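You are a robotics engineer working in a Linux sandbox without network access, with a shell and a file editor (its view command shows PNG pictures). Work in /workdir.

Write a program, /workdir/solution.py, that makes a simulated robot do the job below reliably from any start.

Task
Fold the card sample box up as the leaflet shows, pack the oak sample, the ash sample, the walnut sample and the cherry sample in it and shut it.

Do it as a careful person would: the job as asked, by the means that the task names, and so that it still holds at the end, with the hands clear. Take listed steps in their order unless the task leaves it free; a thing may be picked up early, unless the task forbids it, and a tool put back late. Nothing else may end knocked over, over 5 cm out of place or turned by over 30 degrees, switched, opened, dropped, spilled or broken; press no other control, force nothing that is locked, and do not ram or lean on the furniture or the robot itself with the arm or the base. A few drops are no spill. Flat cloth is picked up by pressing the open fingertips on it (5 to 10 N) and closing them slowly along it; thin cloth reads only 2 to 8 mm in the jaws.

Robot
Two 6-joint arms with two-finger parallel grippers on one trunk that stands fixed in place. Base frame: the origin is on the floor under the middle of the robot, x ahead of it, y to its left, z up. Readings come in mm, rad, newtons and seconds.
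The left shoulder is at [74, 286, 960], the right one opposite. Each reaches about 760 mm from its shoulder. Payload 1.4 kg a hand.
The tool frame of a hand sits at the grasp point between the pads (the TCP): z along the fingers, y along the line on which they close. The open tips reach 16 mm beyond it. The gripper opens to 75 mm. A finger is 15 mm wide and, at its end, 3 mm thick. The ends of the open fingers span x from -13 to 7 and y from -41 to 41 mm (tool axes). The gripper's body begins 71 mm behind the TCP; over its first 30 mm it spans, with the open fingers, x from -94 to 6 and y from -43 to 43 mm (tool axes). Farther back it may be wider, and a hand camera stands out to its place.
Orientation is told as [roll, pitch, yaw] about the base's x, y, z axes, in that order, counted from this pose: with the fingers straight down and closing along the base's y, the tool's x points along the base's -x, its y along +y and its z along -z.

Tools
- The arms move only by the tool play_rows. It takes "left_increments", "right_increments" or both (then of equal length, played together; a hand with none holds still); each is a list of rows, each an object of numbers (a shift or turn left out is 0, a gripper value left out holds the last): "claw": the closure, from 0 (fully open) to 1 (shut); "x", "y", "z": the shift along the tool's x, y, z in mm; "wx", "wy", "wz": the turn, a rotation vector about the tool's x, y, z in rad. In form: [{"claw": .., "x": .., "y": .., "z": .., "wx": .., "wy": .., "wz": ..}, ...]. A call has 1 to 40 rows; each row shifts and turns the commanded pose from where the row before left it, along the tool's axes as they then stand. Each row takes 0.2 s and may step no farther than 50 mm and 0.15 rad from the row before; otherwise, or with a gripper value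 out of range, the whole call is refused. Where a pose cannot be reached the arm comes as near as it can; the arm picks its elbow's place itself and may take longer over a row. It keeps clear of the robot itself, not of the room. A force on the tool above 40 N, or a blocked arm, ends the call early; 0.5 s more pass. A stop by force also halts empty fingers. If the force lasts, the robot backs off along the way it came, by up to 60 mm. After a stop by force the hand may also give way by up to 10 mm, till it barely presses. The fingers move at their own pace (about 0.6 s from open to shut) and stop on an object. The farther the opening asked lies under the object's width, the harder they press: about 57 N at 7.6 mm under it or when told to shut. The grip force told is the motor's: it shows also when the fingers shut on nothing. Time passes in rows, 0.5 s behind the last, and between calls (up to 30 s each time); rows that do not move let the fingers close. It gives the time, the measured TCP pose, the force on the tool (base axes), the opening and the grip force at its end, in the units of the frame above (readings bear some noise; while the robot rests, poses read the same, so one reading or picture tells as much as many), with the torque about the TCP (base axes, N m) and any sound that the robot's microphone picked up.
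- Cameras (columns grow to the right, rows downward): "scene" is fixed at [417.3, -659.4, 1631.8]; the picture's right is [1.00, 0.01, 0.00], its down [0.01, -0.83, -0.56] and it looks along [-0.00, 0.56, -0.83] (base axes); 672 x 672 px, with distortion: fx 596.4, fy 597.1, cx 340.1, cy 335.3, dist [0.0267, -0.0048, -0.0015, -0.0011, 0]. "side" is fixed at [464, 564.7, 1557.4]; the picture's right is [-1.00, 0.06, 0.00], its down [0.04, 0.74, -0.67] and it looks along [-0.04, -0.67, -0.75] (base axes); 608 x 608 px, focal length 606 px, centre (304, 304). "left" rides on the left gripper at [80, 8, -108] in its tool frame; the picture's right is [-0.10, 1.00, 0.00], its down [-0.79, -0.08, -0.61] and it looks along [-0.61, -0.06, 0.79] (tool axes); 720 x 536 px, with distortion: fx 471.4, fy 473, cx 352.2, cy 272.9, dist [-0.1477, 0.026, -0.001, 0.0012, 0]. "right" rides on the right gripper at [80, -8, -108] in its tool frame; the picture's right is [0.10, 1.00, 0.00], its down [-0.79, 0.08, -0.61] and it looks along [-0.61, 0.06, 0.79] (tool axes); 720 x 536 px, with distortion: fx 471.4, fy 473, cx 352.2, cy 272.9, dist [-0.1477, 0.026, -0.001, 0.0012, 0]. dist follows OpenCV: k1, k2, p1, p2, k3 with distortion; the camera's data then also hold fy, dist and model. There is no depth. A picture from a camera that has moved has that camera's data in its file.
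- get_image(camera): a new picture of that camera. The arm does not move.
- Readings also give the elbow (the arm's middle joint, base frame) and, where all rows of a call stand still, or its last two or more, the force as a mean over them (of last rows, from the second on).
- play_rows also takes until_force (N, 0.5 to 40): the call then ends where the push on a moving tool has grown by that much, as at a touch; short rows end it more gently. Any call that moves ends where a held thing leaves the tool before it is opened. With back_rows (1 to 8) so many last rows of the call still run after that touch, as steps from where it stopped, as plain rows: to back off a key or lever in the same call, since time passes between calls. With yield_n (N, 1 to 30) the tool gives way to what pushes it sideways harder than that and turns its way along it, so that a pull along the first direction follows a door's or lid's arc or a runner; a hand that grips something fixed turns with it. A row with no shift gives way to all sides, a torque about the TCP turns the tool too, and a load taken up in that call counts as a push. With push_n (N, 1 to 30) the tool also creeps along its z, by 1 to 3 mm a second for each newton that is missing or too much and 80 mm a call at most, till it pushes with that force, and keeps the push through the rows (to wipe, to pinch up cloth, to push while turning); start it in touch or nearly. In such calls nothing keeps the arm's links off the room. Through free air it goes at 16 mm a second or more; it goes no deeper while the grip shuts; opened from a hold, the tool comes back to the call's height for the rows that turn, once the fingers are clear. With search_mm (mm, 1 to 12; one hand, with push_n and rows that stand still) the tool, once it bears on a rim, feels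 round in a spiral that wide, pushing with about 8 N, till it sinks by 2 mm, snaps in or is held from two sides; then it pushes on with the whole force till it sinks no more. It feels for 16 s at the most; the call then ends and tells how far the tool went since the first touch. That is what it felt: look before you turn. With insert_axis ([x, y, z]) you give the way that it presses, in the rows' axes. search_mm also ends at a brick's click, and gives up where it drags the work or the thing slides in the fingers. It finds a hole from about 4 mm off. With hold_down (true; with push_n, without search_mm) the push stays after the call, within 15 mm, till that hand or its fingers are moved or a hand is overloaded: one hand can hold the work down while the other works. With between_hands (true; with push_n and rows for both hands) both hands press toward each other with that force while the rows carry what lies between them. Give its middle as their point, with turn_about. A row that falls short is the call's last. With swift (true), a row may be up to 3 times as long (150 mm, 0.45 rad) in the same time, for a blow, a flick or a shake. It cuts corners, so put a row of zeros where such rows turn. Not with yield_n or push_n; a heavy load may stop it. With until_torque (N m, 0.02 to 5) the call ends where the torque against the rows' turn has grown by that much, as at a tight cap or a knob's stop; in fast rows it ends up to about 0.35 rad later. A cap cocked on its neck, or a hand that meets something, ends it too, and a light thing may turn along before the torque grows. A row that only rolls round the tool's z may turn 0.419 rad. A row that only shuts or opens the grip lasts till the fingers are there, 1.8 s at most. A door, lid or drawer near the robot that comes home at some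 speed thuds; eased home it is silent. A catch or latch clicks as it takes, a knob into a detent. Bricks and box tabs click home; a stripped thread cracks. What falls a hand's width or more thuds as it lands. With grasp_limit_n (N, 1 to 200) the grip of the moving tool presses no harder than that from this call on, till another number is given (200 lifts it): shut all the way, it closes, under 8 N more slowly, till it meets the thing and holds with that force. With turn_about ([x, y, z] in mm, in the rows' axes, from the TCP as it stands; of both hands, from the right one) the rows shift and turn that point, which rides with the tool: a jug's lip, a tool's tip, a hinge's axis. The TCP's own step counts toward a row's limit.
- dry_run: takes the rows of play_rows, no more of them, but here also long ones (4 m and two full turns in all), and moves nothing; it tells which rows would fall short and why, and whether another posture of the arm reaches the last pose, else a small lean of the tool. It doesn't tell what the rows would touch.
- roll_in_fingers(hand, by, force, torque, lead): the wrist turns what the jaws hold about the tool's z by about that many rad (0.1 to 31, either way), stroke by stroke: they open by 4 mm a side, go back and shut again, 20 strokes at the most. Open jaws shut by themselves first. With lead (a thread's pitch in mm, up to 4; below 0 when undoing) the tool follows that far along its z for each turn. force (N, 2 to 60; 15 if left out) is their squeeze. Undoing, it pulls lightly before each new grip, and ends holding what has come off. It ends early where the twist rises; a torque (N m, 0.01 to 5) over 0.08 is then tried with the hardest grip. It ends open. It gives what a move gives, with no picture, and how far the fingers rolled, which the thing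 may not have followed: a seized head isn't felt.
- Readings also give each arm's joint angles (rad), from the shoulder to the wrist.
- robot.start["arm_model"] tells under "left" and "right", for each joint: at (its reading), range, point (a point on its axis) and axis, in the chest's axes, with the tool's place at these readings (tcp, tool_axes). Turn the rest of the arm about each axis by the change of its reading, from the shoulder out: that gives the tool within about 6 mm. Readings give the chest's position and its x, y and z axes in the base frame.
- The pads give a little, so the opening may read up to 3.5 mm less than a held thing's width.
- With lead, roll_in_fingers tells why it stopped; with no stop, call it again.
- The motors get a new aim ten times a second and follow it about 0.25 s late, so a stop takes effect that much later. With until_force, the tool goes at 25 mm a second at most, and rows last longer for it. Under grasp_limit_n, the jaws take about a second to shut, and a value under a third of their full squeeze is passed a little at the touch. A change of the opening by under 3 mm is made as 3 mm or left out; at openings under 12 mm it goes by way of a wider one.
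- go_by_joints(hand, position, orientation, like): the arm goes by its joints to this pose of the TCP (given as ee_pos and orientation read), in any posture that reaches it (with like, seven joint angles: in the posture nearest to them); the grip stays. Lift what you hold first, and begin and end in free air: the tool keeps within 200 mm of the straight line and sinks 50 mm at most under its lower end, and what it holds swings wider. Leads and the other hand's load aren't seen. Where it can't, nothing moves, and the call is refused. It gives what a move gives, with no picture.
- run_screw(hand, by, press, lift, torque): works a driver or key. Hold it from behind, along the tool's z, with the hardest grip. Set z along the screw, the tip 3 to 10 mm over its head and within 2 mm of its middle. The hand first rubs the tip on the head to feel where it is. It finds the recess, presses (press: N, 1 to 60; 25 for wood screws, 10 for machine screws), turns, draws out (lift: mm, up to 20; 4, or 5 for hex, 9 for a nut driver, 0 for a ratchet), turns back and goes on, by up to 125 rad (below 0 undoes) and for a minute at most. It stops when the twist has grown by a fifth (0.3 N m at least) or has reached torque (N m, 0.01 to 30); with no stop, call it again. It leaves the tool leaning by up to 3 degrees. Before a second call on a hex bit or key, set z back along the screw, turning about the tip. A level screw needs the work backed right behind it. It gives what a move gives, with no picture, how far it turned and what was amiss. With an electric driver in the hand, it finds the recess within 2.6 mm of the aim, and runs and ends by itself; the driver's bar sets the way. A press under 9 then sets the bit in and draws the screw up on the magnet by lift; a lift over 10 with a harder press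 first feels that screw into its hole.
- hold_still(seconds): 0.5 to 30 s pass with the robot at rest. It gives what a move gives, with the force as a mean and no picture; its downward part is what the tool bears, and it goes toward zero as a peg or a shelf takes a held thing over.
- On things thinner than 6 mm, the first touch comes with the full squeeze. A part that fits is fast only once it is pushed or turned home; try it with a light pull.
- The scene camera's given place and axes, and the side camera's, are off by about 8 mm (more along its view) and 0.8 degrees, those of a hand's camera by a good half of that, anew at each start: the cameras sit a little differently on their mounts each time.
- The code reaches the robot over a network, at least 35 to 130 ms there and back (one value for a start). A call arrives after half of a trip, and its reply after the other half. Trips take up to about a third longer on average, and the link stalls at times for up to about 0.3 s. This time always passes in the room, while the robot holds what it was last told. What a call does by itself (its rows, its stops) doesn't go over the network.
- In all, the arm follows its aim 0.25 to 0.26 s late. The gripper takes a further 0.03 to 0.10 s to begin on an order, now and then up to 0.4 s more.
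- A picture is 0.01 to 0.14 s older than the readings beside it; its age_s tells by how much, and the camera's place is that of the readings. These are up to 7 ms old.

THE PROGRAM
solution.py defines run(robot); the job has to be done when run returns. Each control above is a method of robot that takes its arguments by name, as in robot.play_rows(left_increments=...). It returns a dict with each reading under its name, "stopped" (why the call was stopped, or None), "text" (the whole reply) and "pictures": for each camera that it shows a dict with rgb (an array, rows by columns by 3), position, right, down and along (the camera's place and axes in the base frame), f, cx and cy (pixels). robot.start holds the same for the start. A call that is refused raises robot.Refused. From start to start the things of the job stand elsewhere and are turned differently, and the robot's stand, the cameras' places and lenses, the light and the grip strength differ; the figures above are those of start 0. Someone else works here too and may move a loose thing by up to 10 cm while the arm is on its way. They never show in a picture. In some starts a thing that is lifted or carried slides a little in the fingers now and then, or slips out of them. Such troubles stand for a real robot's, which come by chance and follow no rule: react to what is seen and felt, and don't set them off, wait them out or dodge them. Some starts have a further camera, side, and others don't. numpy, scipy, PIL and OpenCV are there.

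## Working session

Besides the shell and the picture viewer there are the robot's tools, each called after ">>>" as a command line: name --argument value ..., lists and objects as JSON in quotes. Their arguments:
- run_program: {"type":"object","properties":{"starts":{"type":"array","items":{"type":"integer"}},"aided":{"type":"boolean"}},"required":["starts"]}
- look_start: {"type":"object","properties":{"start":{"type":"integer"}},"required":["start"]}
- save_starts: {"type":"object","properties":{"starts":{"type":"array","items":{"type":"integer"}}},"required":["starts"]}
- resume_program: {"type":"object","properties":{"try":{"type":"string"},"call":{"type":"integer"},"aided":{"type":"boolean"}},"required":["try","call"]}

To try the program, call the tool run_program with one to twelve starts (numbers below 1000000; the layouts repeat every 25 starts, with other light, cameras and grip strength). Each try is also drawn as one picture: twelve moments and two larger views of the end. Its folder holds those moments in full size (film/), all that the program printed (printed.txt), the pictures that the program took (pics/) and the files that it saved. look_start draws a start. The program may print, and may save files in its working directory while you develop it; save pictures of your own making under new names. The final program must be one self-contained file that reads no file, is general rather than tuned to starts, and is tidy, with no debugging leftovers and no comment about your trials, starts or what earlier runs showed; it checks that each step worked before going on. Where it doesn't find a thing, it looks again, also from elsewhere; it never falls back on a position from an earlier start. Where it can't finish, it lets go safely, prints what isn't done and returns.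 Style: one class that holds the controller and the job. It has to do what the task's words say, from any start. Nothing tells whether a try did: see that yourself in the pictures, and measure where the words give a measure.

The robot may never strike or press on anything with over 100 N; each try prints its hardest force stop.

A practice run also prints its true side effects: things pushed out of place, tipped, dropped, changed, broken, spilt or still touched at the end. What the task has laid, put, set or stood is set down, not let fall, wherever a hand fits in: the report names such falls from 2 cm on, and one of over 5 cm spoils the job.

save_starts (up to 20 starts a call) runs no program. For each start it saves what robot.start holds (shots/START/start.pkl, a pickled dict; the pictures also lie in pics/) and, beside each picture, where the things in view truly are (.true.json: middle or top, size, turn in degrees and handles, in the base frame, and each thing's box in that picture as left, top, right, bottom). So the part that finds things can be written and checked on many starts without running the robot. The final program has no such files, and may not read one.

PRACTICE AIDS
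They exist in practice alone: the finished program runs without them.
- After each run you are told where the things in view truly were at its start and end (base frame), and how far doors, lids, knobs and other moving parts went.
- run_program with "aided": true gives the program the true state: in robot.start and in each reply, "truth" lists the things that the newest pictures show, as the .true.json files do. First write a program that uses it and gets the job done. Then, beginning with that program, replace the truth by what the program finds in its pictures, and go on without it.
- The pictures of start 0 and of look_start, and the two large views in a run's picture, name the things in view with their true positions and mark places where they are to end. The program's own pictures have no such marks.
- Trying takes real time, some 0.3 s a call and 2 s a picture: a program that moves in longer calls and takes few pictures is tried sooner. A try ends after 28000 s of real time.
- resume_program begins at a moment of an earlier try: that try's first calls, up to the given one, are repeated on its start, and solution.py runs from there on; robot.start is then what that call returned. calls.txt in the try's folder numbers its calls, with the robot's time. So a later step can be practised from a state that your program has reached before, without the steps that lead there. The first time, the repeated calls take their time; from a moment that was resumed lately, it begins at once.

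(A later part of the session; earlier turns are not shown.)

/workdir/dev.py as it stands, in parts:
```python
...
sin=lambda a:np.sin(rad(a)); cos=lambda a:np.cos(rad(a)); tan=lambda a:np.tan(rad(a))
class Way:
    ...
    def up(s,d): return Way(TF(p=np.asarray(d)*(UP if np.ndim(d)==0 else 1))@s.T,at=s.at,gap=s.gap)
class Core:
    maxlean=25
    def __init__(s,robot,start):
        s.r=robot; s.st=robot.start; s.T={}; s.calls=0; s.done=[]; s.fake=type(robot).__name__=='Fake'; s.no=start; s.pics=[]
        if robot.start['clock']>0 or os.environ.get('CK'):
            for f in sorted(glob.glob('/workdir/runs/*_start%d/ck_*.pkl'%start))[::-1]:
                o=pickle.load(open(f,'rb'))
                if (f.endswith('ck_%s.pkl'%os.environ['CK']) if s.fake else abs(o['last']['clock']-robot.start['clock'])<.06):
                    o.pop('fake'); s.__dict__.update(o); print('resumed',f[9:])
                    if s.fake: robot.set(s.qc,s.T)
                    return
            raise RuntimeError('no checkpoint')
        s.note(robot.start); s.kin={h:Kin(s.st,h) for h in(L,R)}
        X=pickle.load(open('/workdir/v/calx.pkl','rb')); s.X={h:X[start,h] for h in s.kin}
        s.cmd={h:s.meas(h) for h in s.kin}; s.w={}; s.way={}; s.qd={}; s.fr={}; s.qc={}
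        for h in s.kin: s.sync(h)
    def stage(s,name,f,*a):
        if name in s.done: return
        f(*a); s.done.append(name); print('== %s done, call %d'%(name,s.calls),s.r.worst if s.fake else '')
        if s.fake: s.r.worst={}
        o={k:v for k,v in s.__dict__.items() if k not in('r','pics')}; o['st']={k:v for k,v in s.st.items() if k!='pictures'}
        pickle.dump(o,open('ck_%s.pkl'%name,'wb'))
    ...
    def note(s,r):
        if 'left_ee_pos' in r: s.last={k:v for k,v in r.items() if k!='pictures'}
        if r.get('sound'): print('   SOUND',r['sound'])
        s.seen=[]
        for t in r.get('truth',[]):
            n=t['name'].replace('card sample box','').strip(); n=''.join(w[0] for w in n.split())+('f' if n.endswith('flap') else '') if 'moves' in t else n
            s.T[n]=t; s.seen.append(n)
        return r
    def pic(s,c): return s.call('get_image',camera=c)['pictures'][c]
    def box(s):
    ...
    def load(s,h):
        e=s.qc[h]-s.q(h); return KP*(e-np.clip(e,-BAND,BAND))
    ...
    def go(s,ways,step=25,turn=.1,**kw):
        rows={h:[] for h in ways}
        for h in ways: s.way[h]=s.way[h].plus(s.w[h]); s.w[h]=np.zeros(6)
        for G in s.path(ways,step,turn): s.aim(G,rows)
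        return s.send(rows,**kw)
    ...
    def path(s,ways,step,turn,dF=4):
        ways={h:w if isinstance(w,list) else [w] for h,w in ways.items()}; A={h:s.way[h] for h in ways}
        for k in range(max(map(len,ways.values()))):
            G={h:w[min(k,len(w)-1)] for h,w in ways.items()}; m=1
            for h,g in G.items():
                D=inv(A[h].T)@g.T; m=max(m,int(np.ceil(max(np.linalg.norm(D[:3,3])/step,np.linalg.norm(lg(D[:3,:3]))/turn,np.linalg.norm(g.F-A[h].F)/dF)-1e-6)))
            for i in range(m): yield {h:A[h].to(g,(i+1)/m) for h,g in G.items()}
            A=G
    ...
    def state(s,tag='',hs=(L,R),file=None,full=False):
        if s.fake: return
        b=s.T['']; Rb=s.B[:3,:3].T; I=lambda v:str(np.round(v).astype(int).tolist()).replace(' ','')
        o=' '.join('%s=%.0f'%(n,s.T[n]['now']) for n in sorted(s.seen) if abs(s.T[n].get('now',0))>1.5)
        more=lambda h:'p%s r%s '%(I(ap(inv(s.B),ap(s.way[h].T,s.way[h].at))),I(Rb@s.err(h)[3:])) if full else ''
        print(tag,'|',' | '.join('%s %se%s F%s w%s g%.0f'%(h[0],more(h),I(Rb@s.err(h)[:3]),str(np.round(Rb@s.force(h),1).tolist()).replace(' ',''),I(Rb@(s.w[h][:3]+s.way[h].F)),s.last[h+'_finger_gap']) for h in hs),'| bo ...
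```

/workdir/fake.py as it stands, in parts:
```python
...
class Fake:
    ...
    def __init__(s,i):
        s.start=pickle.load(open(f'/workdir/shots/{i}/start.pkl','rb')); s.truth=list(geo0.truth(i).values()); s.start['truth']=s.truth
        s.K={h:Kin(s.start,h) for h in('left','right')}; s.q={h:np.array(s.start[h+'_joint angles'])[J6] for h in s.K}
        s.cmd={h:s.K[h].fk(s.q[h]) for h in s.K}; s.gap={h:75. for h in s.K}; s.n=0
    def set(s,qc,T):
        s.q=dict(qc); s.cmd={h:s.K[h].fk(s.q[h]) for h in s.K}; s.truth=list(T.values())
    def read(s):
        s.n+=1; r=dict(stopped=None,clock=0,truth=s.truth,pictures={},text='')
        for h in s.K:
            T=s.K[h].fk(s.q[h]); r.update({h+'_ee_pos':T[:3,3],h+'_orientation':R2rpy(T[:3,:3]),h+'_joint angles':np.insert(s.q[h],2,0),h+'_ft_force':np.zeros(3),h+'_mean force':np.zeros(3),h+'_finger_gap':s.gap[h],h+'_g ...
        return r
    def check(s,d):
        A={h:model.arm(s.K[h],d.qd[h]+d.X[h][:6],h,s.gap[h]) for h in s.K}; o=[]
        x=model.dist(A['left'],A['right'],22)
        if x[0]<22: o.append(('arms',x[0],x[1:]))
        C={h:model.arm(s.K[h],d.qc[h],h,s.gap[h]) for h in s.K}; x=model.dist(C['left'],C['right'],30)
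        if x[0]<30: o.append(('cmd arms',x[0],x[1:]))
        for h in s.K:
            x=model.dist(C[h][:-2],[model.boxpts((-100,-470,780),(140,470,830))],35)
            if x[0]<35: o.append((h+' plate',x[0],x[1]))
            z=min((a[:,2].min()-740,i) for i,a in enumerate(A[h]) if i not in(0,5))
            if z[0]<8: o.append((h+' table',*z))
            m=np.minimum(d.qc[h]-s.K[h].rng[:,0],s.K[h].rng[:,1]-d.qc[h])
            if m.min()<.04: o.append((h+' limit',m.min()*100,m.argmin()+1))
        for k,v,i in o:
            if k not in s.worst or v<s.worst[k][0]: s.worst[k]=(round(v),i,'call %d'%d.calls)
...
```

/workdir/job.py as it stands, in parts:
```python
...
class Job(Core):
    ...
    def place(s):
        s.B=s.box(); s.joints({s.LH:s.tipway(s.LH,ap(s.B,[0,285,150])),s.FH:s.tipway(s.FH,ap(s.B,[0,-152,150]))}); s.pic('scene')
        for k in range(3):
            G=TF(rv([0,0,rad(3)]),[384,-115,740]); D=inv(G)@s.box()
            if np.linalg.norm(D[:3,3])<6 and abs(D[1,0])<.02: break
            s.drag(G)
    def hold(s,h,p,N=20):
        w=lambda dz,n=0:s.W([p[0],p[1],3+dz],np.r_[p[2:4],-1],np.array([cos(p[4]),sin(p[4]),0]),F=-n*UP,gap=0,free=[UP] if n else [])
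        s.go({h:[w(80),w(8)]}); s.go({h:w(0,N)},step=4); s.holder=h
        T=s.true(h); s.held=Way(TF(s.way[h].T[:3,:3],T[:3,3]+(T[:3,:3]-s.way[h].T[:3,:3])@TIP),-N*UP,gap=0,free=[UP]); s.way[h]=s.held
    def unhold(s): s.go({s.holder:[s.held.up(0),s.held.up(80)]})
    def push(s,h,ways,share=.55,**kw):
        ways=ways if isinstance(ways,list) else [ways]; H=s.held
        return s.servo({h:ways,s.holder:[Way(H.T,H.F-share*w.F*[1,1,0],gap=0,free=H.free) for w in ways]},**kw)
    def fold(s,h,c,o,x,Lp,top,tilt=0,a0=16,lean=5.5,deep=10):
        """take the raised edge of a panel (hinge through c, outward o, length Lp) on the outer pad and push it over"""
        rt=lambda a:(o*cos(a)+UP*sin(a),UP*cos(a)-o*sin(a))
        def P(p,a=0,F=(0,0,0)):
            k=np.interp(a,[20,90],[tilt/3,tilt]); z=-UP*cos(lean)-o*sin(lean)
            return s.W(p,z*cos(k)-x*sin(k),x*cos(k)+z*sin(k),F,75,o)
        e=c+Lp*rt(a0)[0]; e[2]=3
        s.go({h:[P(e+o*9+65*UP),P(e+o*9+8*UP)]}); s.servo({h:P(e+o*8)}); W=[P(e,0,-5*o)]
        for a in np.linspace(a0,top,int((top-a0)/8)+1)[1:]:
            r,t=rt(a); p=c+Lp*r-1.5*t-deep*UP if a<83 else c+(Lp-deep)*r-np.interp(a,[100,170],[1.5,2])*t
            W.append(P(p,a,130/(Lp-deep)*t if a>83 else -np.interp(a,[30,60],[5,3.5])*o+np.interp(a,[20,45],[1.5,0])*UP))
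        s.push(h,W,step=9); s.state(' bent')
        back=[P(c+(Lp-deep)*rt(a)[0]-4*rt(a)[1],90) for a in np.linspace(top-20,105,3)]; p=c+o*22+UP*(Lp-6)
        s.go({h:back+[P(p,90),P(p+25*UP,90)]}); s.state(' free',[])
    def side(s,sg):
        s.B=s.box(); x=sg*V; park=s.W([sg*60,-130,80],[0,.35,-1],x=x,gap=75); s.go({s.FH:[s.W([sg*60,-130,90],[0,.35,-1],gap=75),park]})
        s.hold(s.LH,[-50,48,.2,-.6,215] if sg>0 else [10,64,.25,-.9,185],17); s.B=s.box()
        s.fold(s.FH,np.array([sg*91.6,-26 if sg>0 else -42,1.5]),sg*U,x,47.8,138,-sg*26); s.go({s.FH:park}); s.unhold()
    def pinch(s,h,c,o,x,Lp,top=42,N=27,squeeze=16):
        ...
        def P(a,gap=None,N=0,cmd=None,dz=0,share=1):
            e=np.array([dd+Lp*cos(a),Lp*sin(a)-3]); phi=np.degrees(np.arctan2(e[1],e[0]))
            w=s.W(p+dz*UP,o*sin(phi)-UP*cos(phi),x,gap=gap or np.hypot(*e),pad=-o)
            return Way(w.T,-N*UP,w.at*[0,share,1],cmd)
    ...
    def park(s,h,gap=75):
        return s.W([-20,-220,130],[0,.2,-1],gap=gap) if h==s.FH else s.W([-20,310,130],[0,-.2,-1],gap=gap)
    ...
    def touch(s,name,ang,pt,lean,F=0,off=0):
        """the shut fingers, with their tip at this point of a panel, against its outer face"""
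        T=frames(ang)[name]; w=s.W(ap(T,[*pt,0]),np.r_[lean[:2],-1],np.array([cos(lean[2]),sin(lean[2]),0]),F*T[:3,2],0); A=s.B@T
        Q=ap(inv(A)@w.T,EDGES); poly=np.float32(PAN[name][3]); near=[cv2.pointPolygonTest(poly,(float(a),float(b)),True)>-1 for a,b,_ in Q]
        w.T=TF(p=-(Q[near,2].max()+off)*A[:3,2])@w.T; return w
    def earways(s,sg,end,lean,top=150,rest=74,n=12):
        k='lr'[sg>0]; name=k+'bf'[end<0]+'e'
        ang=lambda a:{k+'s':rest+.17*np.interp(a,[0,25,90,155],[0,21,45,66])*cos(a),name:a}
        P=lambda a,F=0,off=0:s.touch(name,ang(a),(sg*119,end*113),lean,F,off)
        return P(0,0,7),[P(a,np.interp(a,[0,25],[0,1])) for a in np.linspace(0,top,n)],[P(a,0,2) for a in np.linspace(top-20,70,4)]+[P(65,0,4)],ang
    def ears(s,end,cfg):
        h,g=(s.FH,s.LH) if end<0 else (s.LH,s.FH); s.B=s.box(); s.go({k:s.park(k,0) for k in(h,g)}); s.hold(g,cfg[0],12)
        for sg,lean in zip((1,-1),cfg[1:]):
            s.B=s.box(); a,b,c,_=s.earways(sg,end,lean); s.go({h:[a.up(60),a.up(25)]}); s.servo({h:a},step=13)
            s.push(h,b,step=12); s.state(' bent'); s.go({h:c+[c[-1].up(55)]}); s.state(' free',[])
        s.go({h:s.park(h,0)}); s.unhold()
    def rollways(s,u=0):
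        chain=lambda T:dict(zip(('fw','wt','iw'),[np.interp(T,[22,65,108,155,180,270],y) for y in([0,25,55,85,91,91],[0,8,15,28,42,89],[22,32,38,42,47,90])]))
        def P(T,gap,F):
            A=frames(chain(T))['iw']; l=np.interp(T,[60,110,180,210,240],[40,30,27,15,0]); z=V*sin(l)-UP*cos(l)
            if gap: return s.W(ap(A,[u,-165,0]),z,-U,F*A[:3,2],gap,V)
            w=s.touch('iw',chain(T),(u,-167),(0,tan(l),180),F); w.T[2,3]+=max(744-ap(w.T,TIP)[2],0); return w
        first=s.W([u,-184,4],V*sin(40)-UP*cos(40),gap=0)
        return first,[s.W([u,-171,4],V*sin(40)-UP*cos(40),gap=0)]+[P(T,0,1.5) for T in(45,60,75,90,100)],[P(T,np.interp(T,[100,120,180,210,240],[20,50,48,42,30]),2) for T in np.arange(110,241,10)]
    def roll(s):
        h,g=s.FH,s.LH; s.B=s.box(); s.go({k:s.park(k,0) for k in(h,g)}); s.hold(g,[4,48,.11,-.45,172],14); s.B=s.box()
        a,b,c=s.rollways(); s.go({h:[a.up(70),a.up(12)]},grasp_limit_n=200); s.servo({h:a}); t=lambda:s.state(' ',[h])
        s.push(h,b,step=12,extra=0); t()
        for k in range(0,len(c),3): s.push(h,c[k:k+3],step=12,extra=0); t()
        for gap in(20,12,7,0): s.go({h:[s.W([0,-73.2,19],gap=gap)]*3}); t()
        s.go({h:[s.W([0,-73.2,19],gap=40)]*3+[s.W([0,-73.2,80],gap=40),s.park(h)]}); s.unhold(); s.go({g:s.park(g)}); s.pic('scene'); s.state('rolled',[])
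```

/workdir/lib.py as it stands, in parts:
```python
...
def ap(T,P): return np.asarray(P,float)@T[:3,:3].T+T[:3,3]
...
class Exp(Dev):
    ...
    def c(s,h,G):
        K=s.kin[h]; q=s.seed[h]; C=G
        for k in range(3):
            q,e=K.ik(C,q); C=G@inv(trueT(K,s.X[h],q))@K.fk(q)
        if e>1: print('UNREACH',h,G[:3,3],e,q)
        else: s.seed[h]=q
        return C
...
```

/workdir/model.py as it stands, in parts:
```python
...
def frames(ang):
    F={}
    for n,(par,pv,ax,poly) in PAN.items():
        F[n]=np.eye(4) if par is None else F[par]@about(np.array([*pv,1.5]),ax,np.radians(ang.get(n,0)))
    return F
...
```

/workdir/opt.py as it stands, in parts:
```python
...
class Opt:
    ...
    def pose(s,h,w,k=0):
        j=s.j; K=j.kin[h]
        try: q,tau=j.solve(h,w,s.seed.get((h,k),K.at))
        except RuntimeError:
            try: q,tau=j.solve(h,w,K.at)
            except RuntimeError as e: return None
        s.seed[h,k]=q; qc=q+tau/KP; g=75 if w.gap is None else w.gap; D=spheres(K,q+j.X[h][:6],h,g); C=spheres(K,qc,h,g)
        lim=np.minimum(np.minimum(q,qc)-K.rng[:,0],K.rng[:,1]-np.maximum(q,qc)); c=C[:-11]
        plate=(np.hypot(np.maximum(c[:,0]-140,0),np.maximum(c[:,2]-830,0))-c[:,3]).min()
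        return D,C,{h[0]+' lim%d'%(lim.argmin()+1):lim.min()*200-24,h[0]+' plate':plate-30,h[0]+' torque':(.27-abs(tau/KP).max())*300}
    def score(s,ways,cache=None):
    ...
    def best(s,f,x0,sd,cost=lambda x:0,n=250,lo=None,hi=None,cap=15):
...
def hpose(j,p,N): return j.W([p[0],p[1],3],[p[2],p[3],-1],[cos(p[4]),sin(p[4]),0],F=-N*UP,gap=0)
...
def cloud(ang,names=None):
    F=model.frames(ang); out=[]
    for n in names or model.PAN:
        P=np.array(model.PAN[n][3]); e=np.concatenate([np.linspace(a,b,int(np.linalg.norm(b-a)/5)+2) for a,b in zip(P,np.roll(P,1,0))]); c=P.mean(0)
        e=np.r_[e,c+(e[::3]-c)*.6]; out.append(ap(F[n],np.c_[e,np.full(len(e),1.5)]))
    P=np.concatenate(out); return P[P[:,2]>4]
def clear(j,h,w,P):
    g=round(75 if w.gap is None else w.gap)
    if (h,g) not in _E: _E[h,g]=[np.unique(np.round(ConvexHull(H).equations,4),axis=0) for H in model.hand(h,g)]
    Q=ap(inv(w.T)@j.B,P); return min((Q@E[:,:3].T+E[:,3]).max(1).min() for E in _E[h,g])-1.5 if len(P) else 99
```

```bash
cd /workdir
python3 - <<'E'
s=open('job.py').read()
s=s.replace("47.8,138,-sg*26)","47.8,153,-sg*26)")
s=s.replace("130/(Lp-deep)*t if a>83","np.interp(a,[135,150],[3.5,extra])*t if a>83").replace("lean=5.5,deep=10)","lean=5.5,deep=10,extra=8)")
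s=s.replace("top=150,rest=74,n=12","top=152,n=13").replace("rest+.17*np.interp(a,[0,25,90,155],[0,21,45,66])*cos(a)","np.interp(a,[110,150],[87,79])")
s=s.replace("return P(0,0,7),[P(a,np.interp(a,[0,25],[0,1])) for a in np.linspace(0,top,n)]","return P(-28,0,4),[P(a,np.interp(a,[-20,10],[0,1])) for a in np.linspace(-15,top,n)]")
s=s.replace("""        s.go({h:s.park(h,0)}); s.unhold()
""","""        if end>0: s.go({h:s.park(h,0)}); s.unhold(); return
        for sg,lean in zip((-1,1),cfg[:0:-1]):
            k='lr'[sg>0]+'s'; P=lambda a,F=0:s.touch(k,{k:a},(sg*124,-45),lean,F)
            s.go({h:[P(62).up(55),P(62)]}); s.push(h,[P(75),P(92,2)]); s.state(' upright'); s.go({h:[P(75),P(75).up(55)]}); s.state(' free',[])
""")
s=s.replace("s.B=s.box(); s.go({k:s.park(k,0) for k in(h,g)}); s.hold(g,[4,48,.11,-.45,172],14); s.B=s.box()\n        a,b,c","s.B=s.box()\n        a,b,c")
s=s.replace("[u,-165,0]","[u,-161,0]").replace("[20,50,48,42,30]","[20,46,44,39,28]")
s=s.replace("s.push(h,c[k:k+3],step=12,extra=0); t()","s.push(h,c[k:k+3],step=12,extra=0,cap=6); t()")
open('job.py','w').write(s)
E
cat > solution.py <<'E'
import sys,re; sys.path.insert(0,'/workdir')
from job import *
def run(robot):
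    s=Job(robot,12); A=np.array
    try:
        s.stage('far',s.side,1)
        s.stage('near',s.side,-1)
        s.go({h:s.park(h) for h in(L,R)}); s.pic('scene')
        s.stage('bears',s.ears,1,[[-10,-46,.16,.43,226],[.1,-.13,213],[0,-.27,207]])
        s.stage('fears',s.ears,-1,[[4,42,.11,-.45,172],[0.05,.05,150],[0,.05,125]])
        s.stage('roll',s.roll)
    except RuntimeError as e: print(e)
E
CK=crease python3 fake.py 12
```

```text
resumed runs/041_start12/ck_crease.pkl
== far done, call 152 {'left plate': (31, 14, 'call 127')}
== near done, call 179 {}
== bears done, call 227 {}
== fears done, call 288 {}
== roll done, call 332 {}
```

>>> resume_program --try "041_start12" --call 125 --aided true

```text
start 12: the program crashed; ended at 214 s after 0 calls; force stops 0; side effects: none; picture: runs/043_start12/film.png
truly, at the start (base frame, mm): card sample box middle [445.0, -132.0, 741.0], turned 14.0 degrees; oak sample middle [467.0, -399.0, 748.0], turned -169.0 degrees; card sample box inside top [445.0, -130.0, 743.0], turned 14.0 degrees; ash sample middle [367.0, -400.0, 748.0], turned 130.0 degrees; walnut sample middle [411.0, 349.0, 748.0], turned 45.0 degrees; cherry sample middle [485.0, 234.0, 748.0], turned 20.0 degrees; card sample box left side middle [333.0, -160.0, 741.0], turned to 0.0 degrees (shut 90.0, open 0.0); card sample box left front ear middle [358.0, -259.0, 741.0], turned to -0.0 degrees (shut 90.0, open 0.0); card sample box front wall middle [470.0, -229.0, 741.0], turned to -0.0 degrees (shut 90.0, open 0.0); card sample box left lid wing middle [294.0, 36.0, 741.0], turned to 0.0 degrees (shut 90.0, open 0.0); card sample box left back ear middle [308.0, -63.0, 741.0], turned to 0.0 degrees (shut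 90.0, open 0.0); card sample box wall top middle [477.0, -256.0, 741.0], turned to -0.0 degrees (shut 90.0, open 0.0); card sample box inner wall middle [483.0, -282.0, 741.0], turned to 0.0 degrees (shut 90.0, open 0.0); card sample box lid middle [397.0, 59.0, 741.0], turned to 0.0 degrees (shut 90.0, open 0.0); card sample box back wall middle [420.0, -34.0, 741.0], turned to -0.0 degrees (shut 90.0, open 0.0); card sample box lid flap middle [374.0, 147.0, 741.0], turned to 0.0 degrees (shut 90.0, open 0.0)
truly, at the end (base frame, mm): card sample box middle [391.0, -105.0, 742.0], turned 4.0 degrees; oak sample middle [467.0, -399.0, 748.0], turned -169.0 degrees; card sample box inside top [390.0, -103.0, 743.0], turned 4.0 degrees; ash sample middle [367.0, -400.0, 748.0], turned 130.0 degrees; walnut sample middle [411.0, 349.0, 748.0], turned 45.0 degrees; cherry sample middle [485.0, 234.0, 748.0], turned 20.0 degrees; card sample box lid flap middle [370.0, 181.0, 747.0], turned to 17.1 degrees (shut 90.0, open 0.0); card sample box inner wall middle [401.0, -258.0, 751.0], turned to 22.1 degrees (shut 90.0, open 0.0); card sample box wall top middle [400.0, -233.0, 742.0], turned to 1.1 degrees (shut 90.0, open 0.0); card sample box lid middle [377.0, 91.0, 741.0], turned to 0.0 degrees (shut 90.0, open 0.0); card sample box left lid wing middle [272.0, 86.0, 748.0], turned to 19.6 degrees (shut 90.0, open 0.0); card sample box front wall middle [398.0, -206.0, 742.0], turned to 0.2 degrees (shut 90.0, open 0.0); card sample box left front ear middle [284.0, -215.0, 749.0], turned to 0.6 degrees (shut 90.0, open 0.0); card sample box right lid wing middle [481.0, 101.0, 747.0], turned to 16.5 degrees (shut 90.0, open 0.0); card sample box right front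 ear middle [513.0, -199.0, 745.0], turned to -0.4 degrees (shut 90.0, open 0.0); card sample box back wall middle [383.0, -4.0, 742.0], turned to -0.0 degrees (shut 90.0, open 0.0)
truly, parts that move: card sample box left side turns from 90 (shut) to 0 (open) degrees: 0 at the start, 0 to 38 on the way, 16.5 at the end; card sample box left front ear turns from 90 (shut) to 0 (open) degrees: -0 at the start, -0 to 0.6 on the way, 0.6 at the end; card sample box front wall turns from 90 (shut) to 0 (open) degrees: -0 at the start, -0.1 to 0.3 on the way, 0.2 at the end; card sample box left lid wing turns from 90 (shut) to 0 (open) degrees: 0 at the start, 0 to 43.5 on the way, 19.6 at the end; card sample box left back ear turns from 90 (shut) to 0 (open) degrees: 0 at the start, 0 to 0 on the way, 0 at the end; card sample box wall top turns from 90 (shut) to 0 (open) degrees: -0 at the start, -0.1 to 14.7 on the way, 1.1 at the end; card sample box inner wall turns from 90 (shut) to 0 (open) degrees: 0 at the start, 0 to 50.7 on the way, 22.1 at the end; card sample box lid turns from 90 (shut) to 0 (open) degrees: 0 at the start, 0 to 0.1 on the way, 0 at the end
Traceback (most recent call last):
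  File "solution.py", line 4, in run
    s=Job(robot,12); A=np.array
  File "/workdir/dev.py", line 26, in __init__
    raise RuntimeError('no checkpoint')
RuntimeError: no checkpoint
```

```bash
cd /workdir && sed -n 122,128p runs/041_start12/calls.txt | cut -c1-100; python3 - <<'E'
s=open('dev.py').read()
a=s.index("        if robot.start['clock']>0 or"); b=s.index("        s.note(robot.start); s.kin")
s=s[:a]+'''        if ck:
            o=pickle.load(open('/workdir/runs/%03d_start%d/ck_%s.pkl'%(ck[0],start,ck[1]),'rb')); o.pop('fake'); s.__dict__.update(o)
            if s.fake: robot.set(s.qc,s.T); print('resume at call',s.calls)
            elif 'left_ee_pos' in robot.start: assert np.allclose(robot.start['left_ee_pos'],s.last['left_ee_pos'],atol=3),'wrong checkpoint'
            return
'''+s[b:]
s=s.replace("def __init__(s,robot,start):","def __init__(s,robot,start,ck=None):")
open('dev.py','w').write(s)
E
sed -i "s/Job(robot,12)/Job(robot,12,(41,'crease'))/" solution.py; python3 fake.py 12 | head -1
```

```text
122 208.4 s play_rows
123 212.8 s play_rows
124 214.0 s play_rows
125 214.1 s get_image
126 219.2 s play_rows
127 224.1 s play_rows
128 225.7 s play_rows
resume at call 125
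```

>>> resume_program --try "041_start12" --call 125 --aided true

```text
start 12: the program ran to its end; ended at 240 s after 21 calls; force stops 0; side effects: sample box is still touched; sample box right side is still touched; picture: runs/044_start12/film.png
truly, at the start (base frame, mm): card sample box middle [445.0, -132.0, 741.0], turned 14.0 degrees; oak sample middle [467.0, -399.0, 748.0], turned -169.0 degrees; card sample box inside top [445.0, -130.0, 743.0], turned 14.0 degrees; ash sample middle [367.0, -400.0, 748.0], turned 130.0 degrees; walnut sample middle [411.0, 349.0, 748.0], turned 45.0 degrees; cherry sample middle [485.0, 234.0, 748.0], turned 20.0 degrees; card sample box left side middle [333.0, -160.0, 741.0], turned to 0.0 degrees (shut 90.0, open 0.0); card sample box left front ear middle [358.0, -259.0, 741.0], turned to -0.0 degrees (shut 90.0, open 0.0); card sample box front wall middle [470.0, -229.0, 741.0], turned to -0.0 degrees (shut 90.0, open 0.0); card sample box left lid wing middle [294.0, 36.0, 741.0], turned to 0.0 degrees (shut 90.0, open 0.0); card sample box left back ear middle [308.0, -63.0, 741.0], turned to 0.0 degrees (shut 90.0, open 0.0); card sample box wall top middle [477.0, -256.0, 741.0], turned to -0.0 degrees (shut 90.0, open 0.0); card sample box inner wall middle [483.0, -282.0, 741.0], turned to 0.0 degrees (shut 90.0, open 0.0); card sample box lid middle [397.0, 59.0, 741.0], turned to 0.0 degrees (shut 90.0, open 0.0); card sample box back wall middle [420.0, -34.0, 741.0], turned to -0.0 degrees (shut 90.0, open 0.0); card sample box lid flap middle [374.0, 147.0, 741.0], turned to 0.0 degrees (shut 90.0, open 0.0)
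truly, at the end (base frame, mm): card sample box middle [389.0, -109.0, 741.0], turned 2.0 degrees; oak sample middle [467.0, -399.0, 748.0], turned -169.0 degrees; card sample box inside top [389.0, -108.0, 743.0], turned 2.0 degrees; ash sample middle [367.0, -400.0, 748.0], turned 130.0 degrees; walnut sample middle [411.0, 349.0, 748.0], turned 45.0 degrees; cherry sample middle [485.0, 234.0, 748.0], turned 20.0 degrees; card sample box right side middle [468.0, -106.0, 762.0], turned to 121.1 degrees (shut 90.0, open 0.0); card sample box back wall middle [385.0, -9.0, 741.0], turned to 0.0 degrees (shut 90.0, open 0.0); card sample box left back ear middle [271.0, -14.0, 748.0], turned to 0.0 degrees (shut 90.0, open 0.0); card sample box left side middle [274.0, -114.0, 748.0], turned to 16.4 degrees (shut 90.0, open 0.0); card sample box right front ear middle [472.0, -209.0, 762.0], turned to -0.4 degrees (shut 90.0, open 0.0); card sample box front wall middle [393.0, -210.0, 742.0], turned to 0.2 degrees (shut 90.0, open 0.0); card sample box wall top middle [394.0, -237.0, 742.0], turned to 1.1 degrees (shut 90.0, open 0.0); card sample box right back ear middle [464.0, -6.0, 762.0], turned to -0.3 degrees (shut 90.0, open 0.0); card sample box inner wall middle [395.0, -262.0, 751.0], turned to 22.1 degrees (shut 90.0, open 0.0); card sample box lid middle [381.0, 87.0, 742.0], turned to -0.0 degrees (shut 90.0, open 0.0)
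truly, parts that move: card sample box left side turns from 90 (shut) to 0 (open) degrees: 0 at the start, 0 to 16.4 on the way, 16.4 at the end; card sample box left front ear turns from 90 (shut) to 0 (open) degrees: -0 at the start, -0 to 0.6 on the way, 0.6 at the end; card sample box front wall turns from 90 (shut) to 0 (open) degrees: -0 at the start, -0 to 0.2 on the way, 0.2 at the end; card sample box left lid wing turns from 90 (shut) to 0 (open) degrees: 0 at the start, 0 to 19.6 on the way, 19.6 at the end; card sample box left back ear turns from 90 (shut) to 0 (open) degrees: 0 at the start, 0 to 0 on the way, 0 at the end; card sample box wall top turns from 90 (shut) to 0 (open) degrees: -0 at the start, -0 to 1.1 on the way, 1.1 at the end; card sample box inner wall turns from 90 (shut) to 0 (open) degrees: 0 at the start, 0 to 22.1 on the way, 22.1 at the end; card sample box lid turns from 90 (shut) to 0 (open) degrees: 0 at the start, -0.1 to 0 on the way, -0 at the end
STOPPED | l e[1,0,2] F[-1.8,3.6,-16.0] w[-1,3,-17] g0 | r e[-1,3,3] F[-2.9,1.1,-3.2] w[-3,2,-3] g75 | box [-4,-2,1] 2  iw=22 ls=16 rs=121
None ["left hand out of reach, approached as far as the arm can: row 1 (row 1: the arm would meet the robot's body; short by 3.0 mm and 0.017 rad)"]
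stop
```

```bash
cd /workdir && sed -i "s/plate-30/plate-38/" opt.py && sed -i 's/470,830))\],35)/470,830))],42)/; s/if x\[0\]<35:/if x[0]<42:/' fake.py && cat > o1.py <<'E'
from opt import *
O=Opt((380,-113,3)); j=O.j
def pusher(c,o,x,Lp,top,tilt,lean=5.5):
    W=[]
    for a in (12,50,90,120,top):
        r,t=o*cos(a)+UP*sin(a),UP*cos(a)-o*sin(a); k=np.interp(a,[20,90],[tilt/3,tilt]); z=-UP*cos(lean)-o*sin(lean)
        W.append(j.W(c+(Lp-10*(a>40))*r,z*cos(k)-x*sin(k),x*cos(k)+z*sin(k),-5*o if a<60 else (4 if a<130 else 10)*t,75,o))
    return W
for sg,xs in((1,1),(-1,-1)):
    P=np.concatenate([cloud({'rs':153}),cloud({'rs':87})]) if sg>0 else np.r_[cloud({'rs':87,'ls':153}),cloud({'rs':90})]
    for x0 in([-sg*40,45,.2,-.6,200,-30,22],[0,45,.15,-.7,150,-30,22]):
      O.best(lambda p:{L:[hpose(j,p,19)],'box':{'box':2*(clear(j,L,hpose(j,p,19),P)-6)},R:pusher(np.array([sg*91.6,p[5],1.5]),sg*U,xs*V,47.8,153,-xs*p[6])},x0,[20,10,.1,.1,30,10,6],lambda p:.1*(p[1]-p[5]),500,[-75,0,-1,-1,0,-55,0],[75,62,1,1,360,55,30])
E
python3 o1.py
```

```text
[-69.6, 23.46, -0.08, -0.9, 238.66, 28.01, 30.0] {'l lim6': 20, 'l torque': 16, 'r lim6': 15, 'arms': 15, 'box': 22}
[-40.94, 13.74, 0.12, -0.96, 133.46, -20.68, 29.98] {'l plate': 16, 'l torque': 15, 'arms': 15}
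[25.68, 49.43, 0.31, -0.61, 196.26, -40.07, 30.0] {'l torque': 16, 'arms': 16, 'box': 16}
[10.18, 62.0, 0.25, -0.83, 200.11, -18.96, 29.85] {'l torque': 16, 'arms': 16, 'box': 16}
```

```bash
cd /workdir && sed -i 's/\[-50,48,.2,-.6,215\] if sg>0 else \[10,64,.25,-.9,185\],17)/[-42,20,.12,-.92,135] if sg>0 else [20,55,.29,-.7,198],19)/; s/-26 if sg>0 else -42,1.5\]),sg\*U,x,47.8,153,-sg\*26)/-20 if sg>0 else -32,1.5]),sg*U,x,47.8,153,-sg*29)/' job.py && python3 fake.py 12
```

```text
resume at call 125
== far done, call 152 {}
== near done, call 179 {}
== bears done, call 227 {}
== fears done, call 288 {}
== roll done, call 332 {}
```

>>> resume_program --try "041_start12" --call 125 --aided true

```text
start 12: the program ran to its end; ended at 490 s after 243 calls; force stops 0; side effects: none; picture: runs/045_start12/film.png
truly, at the start (base frame, mm): card sample box middle [445.0, -132.0, 741.0], turned 14.0 degrees; oak sample middle [467.0, -399.0, 748.0], turned -169.0 degrees; card sample box inside top [445.0, -130.0, 743.0], turned 14.0 degrees; ash sample middle [367.0, -400.0, 748.0], turned 130.0 degrees; walnut sample middle [411.0, 349.0, 748.0], turned 45.0 degrees; cherry sample middle [485.0, 234.0, 748.0], turned 20.0 degrees; card sample box left side middle [333.0, -160.0, 741.0], turned to 0.0 degrees (shut 90.0, open 0.0); card sample box left front ear middle [358.0, -259.0, 741.0], turned to -0.0 degrees (shut 90.0, open 0.0); card sample box front wall middle [470.0, -229.0, 741.0], turned to -0.0 degrees (shut 90.0, open 0.0); card sample box left lid wing middle [294.0, 36.0, 741.0], turned to 0.0 degrees (shut 90.0, open 0.0); card sample box left back ear middle [308.0, -63.0, 741.0], turned to 0.0 degrees (shut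 90.0, open 0.0); card sample box wall top middle [477.0, -256.0, 741.0], turned to -0.0 degrees (shut 90.0, open 0.0); card sample box inner wall middle [483.0, -282.0, 741.0], turned to 0.0 degrees (shut 90.0, open 0.0); card sample box lid middle [397.0, 59.0, 741.0], turned to 0.0 degrees (shut 90.0, open 0.0); card sample box back wall middle [420.0, -34.0, 741.0], turned to -0.0 degrees (shut 90.0, open 0.0); card sample box lid flap middle [374.0, 147.0, 741.0], turned to 0.0 degrees (shut 90.0, open 0.0)
truly, at the end (base frame, mm): card sample box middle [391.0, -107.0, 742.0], turned 5.0 degrees; oak sample middle [467.0, -399.0, 748.0], turned -169.0 degrees; card sample box inside top [391.0, -106.0, 743.0], turned 5.0 degrees; ash sample middle [367.0, -400.0, 748.0], turned 130.0 degrees; walnut sample middle [411.0, 349.0, 748.0], turned 45.0 degrees; cherry sample middle [485.0, 234.0, 748.0], turned 20.0 degrees; card sample box lid flap middle [368.0, 178.0, 747.0], turned to 17.1 degrees (shut 90.0, open 0.0); card sample box inner wall middle [398.0, -200.0, 803.0], turned to 73.6 degrees (shut 90.0, open 0.0); card sample box wall top middle [400.0, -214.0, 783.0], turned to 7.2 degrees (shut 90.0, open 0.0); card sample box front wall middle [398.0, -198.0, 761.0], turned to 52.9 degrees (shut 90.0, open 0.0); card sample box lid middle [375.0, 88.0, 742.0], turned to -0.0 degrees (shut 90.0, open 0.0); card sample box left front ear middle [332.0, -189.0, 768.0], turned to 83.2 degrees (shut 90.0, open 0.0); card sample box left lid wing middle [271.0, 83.0, 748.0], turned to 19.5 degrees (shut 90.0, open 0.0); card sample box right front ear middle [463.0, -179.0, 769.0], turned to 81.8 degrees (shut 90.0, open 0.0); card sample box right lid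 wing middle [479.0, 100.0, 747.0], turned to 16.4 degrees (shut 90.0, open 0.0); card sample box back wall middle [383.0, -7.0, 742.0], turned to 0.0 degrees (shut 90.0, open 0.0)
truly, parts that move: card sample box left side turns from 90 (shut) to 0 (open) degrees: 0 at the start, 0 to 151.6 on the way, 84.4 at the end; card sample box left front ear turns from 90 (shut) to 0 (open) degrees: -0 at the start, -46 to 145.6 on the way, 83.2 at the end; card sample box front wall turns from 90 (shut) to 0 (open) degrees: -0 at the start, -0 to 93.5 on the way, 52.9 at the end; card sample box left lid wing turns from 90 (shut) to 0 (open) degrees: 0 at the start, 0 to 19.6 on the way, 19.5 at the end; card sample box left back ear turns from 90 (shut) to 0 (open) degrees: 0 at the start, -45.9 to 150 on the way, 82.9 at the end; card sample box wall top turns from 90 (shut) to 0 (open) degrees: -0 at the start, -0 to 18.4 on the way, 7.2 at the end; card sample box inner wall turns from 90 (shut) to 0 (open) degrees: 0 at the start, 0 to 130.1 on the way, 73.6 at the end; card sample box lid turns from 90 (shut) to 0 (open) degrees: 0 at the start, 0 to 0 on the way, -0 at the end
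1,0] F[-0.6,-0.6,-1.5] w[-1,1,1] g0 | r e[-1,0,-1] F[1.5,-0.2,-8.1] w[2,1,-12] g0 | box [0,1,1] 4  iw=22 lbe=150 lfe=-23 ls=78 rbe=82 rfe=-7 rs=75
 free |  | box [0,1,1] 4  iw=22 lbe=83 lfe=-23 llw=20 ls=78 rfe=-7 rs=75
== bears done, call 248 
 bent | l e[0,0,0] F[-0.4,-1.4,-11.9] w[-1,-1,-12] g0 | r e[1,0,0] F[-0.0,0.9,1.0] w[0,1,-1] g0 | box [0,-1,1] 4  iw=22 lbe=83 ls=78 rbe=82 rfe=149 rs=76
 free |  | box [0,-1,1] 4  iw=22 lbe=83 ls=78 rbe=82 rfe=79 rs=76
 bent | l e[-1,1,-1] F[1.4,-2.0,-11.7] w[1,-2,-12] g0 | r e[1,1,1] F[-0.3,-0.3,0.6] w[0,-1,0] g0 | box [0,0,1] 4  iw=22 lbe=83 lfe=146 ls=71 rbe=82 rfe=79 rs=76
 free |  | box [0,0,1] 4  iw=22 lbe=83 lfe=74 ls=71 rbe=82 rs=76
 upright | l e[0,0,0] F[-0.0,-2.6,-11.0] w[0,-2,-12] g0 | r e[2,0,0] F[1.0,-0.5,2.1] w[1,0,1] g0 | box [0,0,1] 5  lbe=83 lfe=74 ls=92 rbe=82 rfe=79 rs=76
 free |  | box [0,0,1] 5  lbe=83 lfe=74 ls=85 rbe=82 rfe=79 rs=76
 upright | l e[0,1,-1] F[2.6,-3.3,-11.0] w[2,-3,-12] g0 | r e[-1,1,-1] F[-0.8,0.0,2.0] w[-1,0,2] g0 | box [0,0,1] 5  lbe=83 lfe=74 ls=85 rbe=82 rfe=79 rs=92
 free |  | box [1,-1,1] 5  lbe=83 lfe=74 ls=85 rbe=82 rfe=79 rs=82
== fears done, call 321 
  | r e[0,1,0] F[0.0,2.0,-0.5] w[0,1,1] g0 | box [0,-1,1] 5  fw=53 iw=36 lbe=83 lfe=79 ls=78 rbe=82 rfe=80 rs=81 wt=8
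  | r e[0,2,2] F[-0.3,1.6,-3.1] w[0,1,-2] g46 | box [0,-1,1] 5  fw=78 iw=39 lbe=83 lfe=86 ls=77 rbe=82 rfe=86 rs=79 wt=8
  | r e[0,-2,1] F[-0.6,2.0,-6.5] w[0,1,-4] g46 | box [0,-1,1] 5  fw=91 iw=50 lbe=83 lfe=93 ls=77 rbe=82 rfe=94 rs=79 wt=13
  | r e[0,-2,7] F[-0.6,5.5,-13.7] w[0,2,-7] g42 | box [0,-1,1] 5  fw=93 iw=70 lbe=83 lfe=106 ls=78 rbe=82 rfe=107 rs=78 wt=17
  | r e[0,2,20] F[-0.5,2.3,-17.0] w[0,0,-7] g35 | box [0,-1,1] 5  fw=93 iw=74 lbe=83 lfe=106 ls=80 rbe=82 rfe=107 rs=80 wt=18
  | r e[0,7,27] F[-0.5,-1.1,-19.2] w[0,-1,-7] g30 | box [0,-1,1] 5  fw=92 iw=83 lbe=83 lfe=105 ls=82 rbe=82 rfe=106 rs=82 wt=15
  | r e[1,9,34] F[-0.1,-0.7,-18.0] w[0,0,0] g24 | box [0,-1,1] 5  fw=92 iw=93 lbe=83 lfe=103 ls=82 rbe=82 rfe=104 rs=82 wt=7
  | r e[0,4,34] F[-0.1,-0.1,-17.5] w[0,0,0] g16 | box [0,-1,1] 5  fw=91 iw=103 lbe=83 lfe=99 ls=84 rbe=82 rfe=101 rs=85 wt=7
  | r e[1,1,29] F[-0.1,0.2,-15.0] w[0,0,0] g10 | box [0,0,1] 5  fw=90 iw=129 lbe=83 lfe=90 ls=86 rbe=81 rfe=90 rs=86 wt=16
  | r e[1,1,29] F[-0.1,0.2,-15.1] w[0,0,0] g9 | box [0,0,1] 5  fw=90 iw=130 lbe=83 lfe=90 ls=86 rbe=81 rfe=90 rs=86 wt=15
rolled |  | box [0,0,2] 5  fw=53 iw=74 lfe=83 lff=17 llw=20 rfe=82 rlw=16 wt=7
== roll done, call 368
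```

```bash
cd /workdir
cat >> job.py <<'E'
    def hookways(s,u=0):
        chain=lambda T:dict(zip(('fw','wt','iw'),[np.interp(T,[120,134,160,180,210,240,270],y) for y in([40,53,75,86,89,90,90],[7,7,8,12,16,22,70],[73,74,77,82,105,128,110])]))
        def P(T,F=0):
            A=frames(chain(T)); b=ap(A['iw'],[u,-163,0]); l=np.interp(T,[180,210,240],[30,17,3]); d=V*cos(l)+UP*sin(l); n=A['fw'][:3,2]
            gap=np.clip((b-ap(A['fw'],[u,-100,-1]))@n/(d@n),12,70)+np.interp(T,[150,180],[6,0])
            return s.W(b,V*sin(l)-UP*cos(l),-U,F*A['iw'][:3,2],gap,V)
        return P(120),[P(T,np.interp(T,[130,180],[1,4])) for T in np.arange(130,241,10)]
    def hook(s):
        h,g=s.FH,s.LH; s.B=s.box(); s.go({k:s.park(k,0) for k in(h,g)}); s.hold(g,[4,42,.11,-.45,172],14); s.B=s.box()
        a,c=s.hookways(); s.go({h:[a.up(40),a]}); t=lambda:s.state(' ',[h]); print([round(w.gap) for w in c])
        for k in range(0,len(c),3): s.push(h,c[k:k+3],step=12,extra=0,cap=6); t()
        s.push(h,s.W([0,-69,22],gap=18),cap=6); t()
        for gap in(12,7,0): s.go({h:[s.W([0,-73.2,22],gap=gap)]*3}); t()
        for l in(-8,-16): s.go({h:[s.W([0,-73.2,20],V*sin(l)-UP*cos(l),gap=0)]*2}); t()
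        s.go({h:[s.W([0,-73.2,20],gap=0)]+[s.W([0,-73.2,19],gap=40)]*3+[s.W([0,-73.2,80],gap=40),s.park(h)]}); s.unhold(); s.go({g:s.park(g)}); s.pic('scene'); s.state('rolled',[])
E
cat > solution.py <<'E'
import sys,re; sys.path.insert(0,'/workdir')
from job import *
def run(robot):
    s=Job(robot,12,(45,'roll')); A=np.array
    try:
        s.stage('hook',s.hook)
    except RuntimeError as e: print(e)
E
python3 fake.py 12
```

```text
resume at call 368
[41, 40, 41, 40, 40, 40, 38, 36, 34, 30, 26, 22]
== hook done, call 402 {'arms': (5, (15, 15), 'call 397')}
```

>>> resume_program --try "045_start12" --call 368 --aided true

```text
start 12: the program ran to its end; ended at 516 s after 22 calls; force stops 0; side effects: sample box front is still touched; sample box inner is still touched; picture: runs/046_start12/film.png
truly, at the start (base frame, mm): card sample box middle [445.0, -132.0, 741.0], turned 14.0 degrees; oak sample middle [467.0, -399.0, 748.0], turned -169.0 degrees; card sample box inside top [445.0, -130.0, 743.0], turned 14.0 degrees; ash sample middle [367.0, -400.0, 748.0], turned 130.0 degrees; walnut sample middle [411.0, 349.0, 748.0], turned 45.0 degrees; cherry sample middle [485.0, 234.0, 748.0], turned 20.0 degrees; card sample box left side middle [333.0, -160.0, 741.0], turned to 0.0 degrees (shut 90.0, open 0.0); card sample box left front ear middle [358.0, -259.0, 741.0], turned to -0.0 degrees (shut 90.0, open 0.0); card sample box front wall middle [470.0, -229.0, 741.0], turned to -0.0 degrees (shut 90.0, open 0.0); card sample box left lid wing middle [294.0, 36.0, 741.0], turned to 0.0 degrees (shut 90.0, open 0.0); card sample box left back ear middle [308.0, -63.0, 741.0], turned to 0.0 degrees (shut 90.0, open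 0.0); card sample box wall top middle [477.0, -256.0, 741.0], turned to -0.0 degrees (shut 90.0, open 0.0); card sample box inner wall middle [483.0, -282.0, 741.0], turned to 0.0 degrees (shut 90.0, open 0.0); card sample box lid middle [397.0, 59.0, 741.0], turned to 0.0 degrees (shut 90.0, open 0.0); card sample box back wall middle [420.0, -34.0, 741.0], turned to -0.0 degrees (shut 90.0, open 0.0); card sample box lid flap middle [374.0, 147.0, 741.0], turned to 0.0 degrees (shut 90.0, open 0.0)
truly, at the end (base frame, mm): card sample box middle [391.0, -107.0, 741.0], turned 5.0 degrees; oak sample middle [467.0, -399.0, 748.0], turned -169.0 degrees; card sample box inside top [391.0, -105.0, 743.0], turned 5.0 degrees; ash sample middle [367.0, -400.0, 748.0], turned 130.0 degrees; walnut sample middle [411.0, 349.0, 748.0], turned 45.0 degrees; cherry sample middle [485.0, 234.0, 748.0], turned 20.0 degrees; card sample box wall top middle [397.0, -182.0, 793.0], turned to 17.3 degrees (shut 90.0, open 0.0); card sample box inner wall middle [396.0, -167.0, 777.0], turned to 125.3 degrees (shut 90.0, open 0.0); card sample box front wall middle [397.0, -183.0, 766.0], turned to 90.0 degrees (shut 90.0, open 0.0); card sample box back wall middle [383.0, -7.0, 741.0], turned to -0.0 degrees (shut 90.0, open 0.0); card sample box right front ear middle [461.0, -175.0, 767.0], turned to 89.6 degrees (shut 90.0, open 0.0); card sample box left front ear middle [333.0, -185.0, 767.0], turned to 89.6 degrees (shut 90.0, open 0.0); card sample box right back ear middle [451.0, -25.0, 767.0], turned to 81.4 degrees (shut 90.0, open 0.0); card sample box left back ear middle [319.0, -36.0, 767.0], turned to 82.8 degrees (shut 90.0, open 0.0); card sample box right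 side middle [484.0, -99.0, 766.0], turned to 86.1 degrees (shut 90.0, open 0.0); card sample box left side middle [298.0, -114.0, 766.0], turned to 86.1 degrees (shut 90.0, open 0.0)
truly, parts that move: card sample box left side turns from 90 (shut) to 0 (open) degrees: 0 at the start, 0 to 151.6 on the way, 86.1 at the end; card sample box left front ear turns from 90 (shut) to 0 (open) degrees: -0 at the start, -46 to 145.6 on the way, 89.6 at the end; card sample box front wall turns from 90 (shut) to 0 (open) degrees: -0 at the start, -0 to 93.5 on the way, 90 at the end; card sample box left lid wing turns from 90 (shut) to 0 (open) degrees: 0 at the start, 0 to 19.6 on the way, 19.5 at the end; card sample box left back ear turns from 90 (shut) to 0 (open) degrees: 0 at the start, -45.9 to 150 on the way, 82.8 at the end; card sample box wall top turns from 90 (shut) to 0 (open) degrees: -0 at the start, -0 to 18.4 on the way, 17.3 at the end; card sample box inner wall turns from 90 (shut) to 0 (open) degrees: 0 at the start, 0 to 130.1 on the way, 125.3 at the end; card sample box lid turns from 90 (shut) to 0 (open) degrees: 0 at the start, 0 to 0 on the way, -0 at the end
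[41, 40, 41, 40, 40, 40, 38, 36, 34, 30, 26, 22]
  | r e[0,-1,-1] F[0.3,1.4,-1.5] w[0,0,-1] g39 | box [0,0,1] 5  fw=66 iw=76 lbe=83 lfe=85 ls=83 rbe=81 rfe=84 rs=81 wt=7
  | r e[0,-3,-4] F[-0.2,1.8,-3.5] w[0,0,-2] g39 | box [0,0,1] 5  fw=82 iw=94 lbe=83 lfe=88 ls=83 rbe=81 rfe=89 rs=81 wt=10
  | r e[0,-1,2] F[0.1,-0.6,-1.5] w[0,0,-4] g34 | box [0,0,1] 5  fw=86 iw=107 lbe=83 lfe=89 ls=84 rbe=81 rfe=89 rs=84 wt=11
STOPPED | l e[1,-7,6] F[1.1,-0.5,-16.2] w[0,0,-14] g0 | r e[0,2,3] F[-0.3,-1.4,-4.4] w[0,-1,-4] g23 | box [0,0,2] 5  fw=90 iw=125 lbe=83 lfe=90 ls=86 rbe=81 rfe=90 rs=86 wt=17
stopped in row 1 (right hand): the held thing left the tool; the commanded pose is now the measured one []
stop
```

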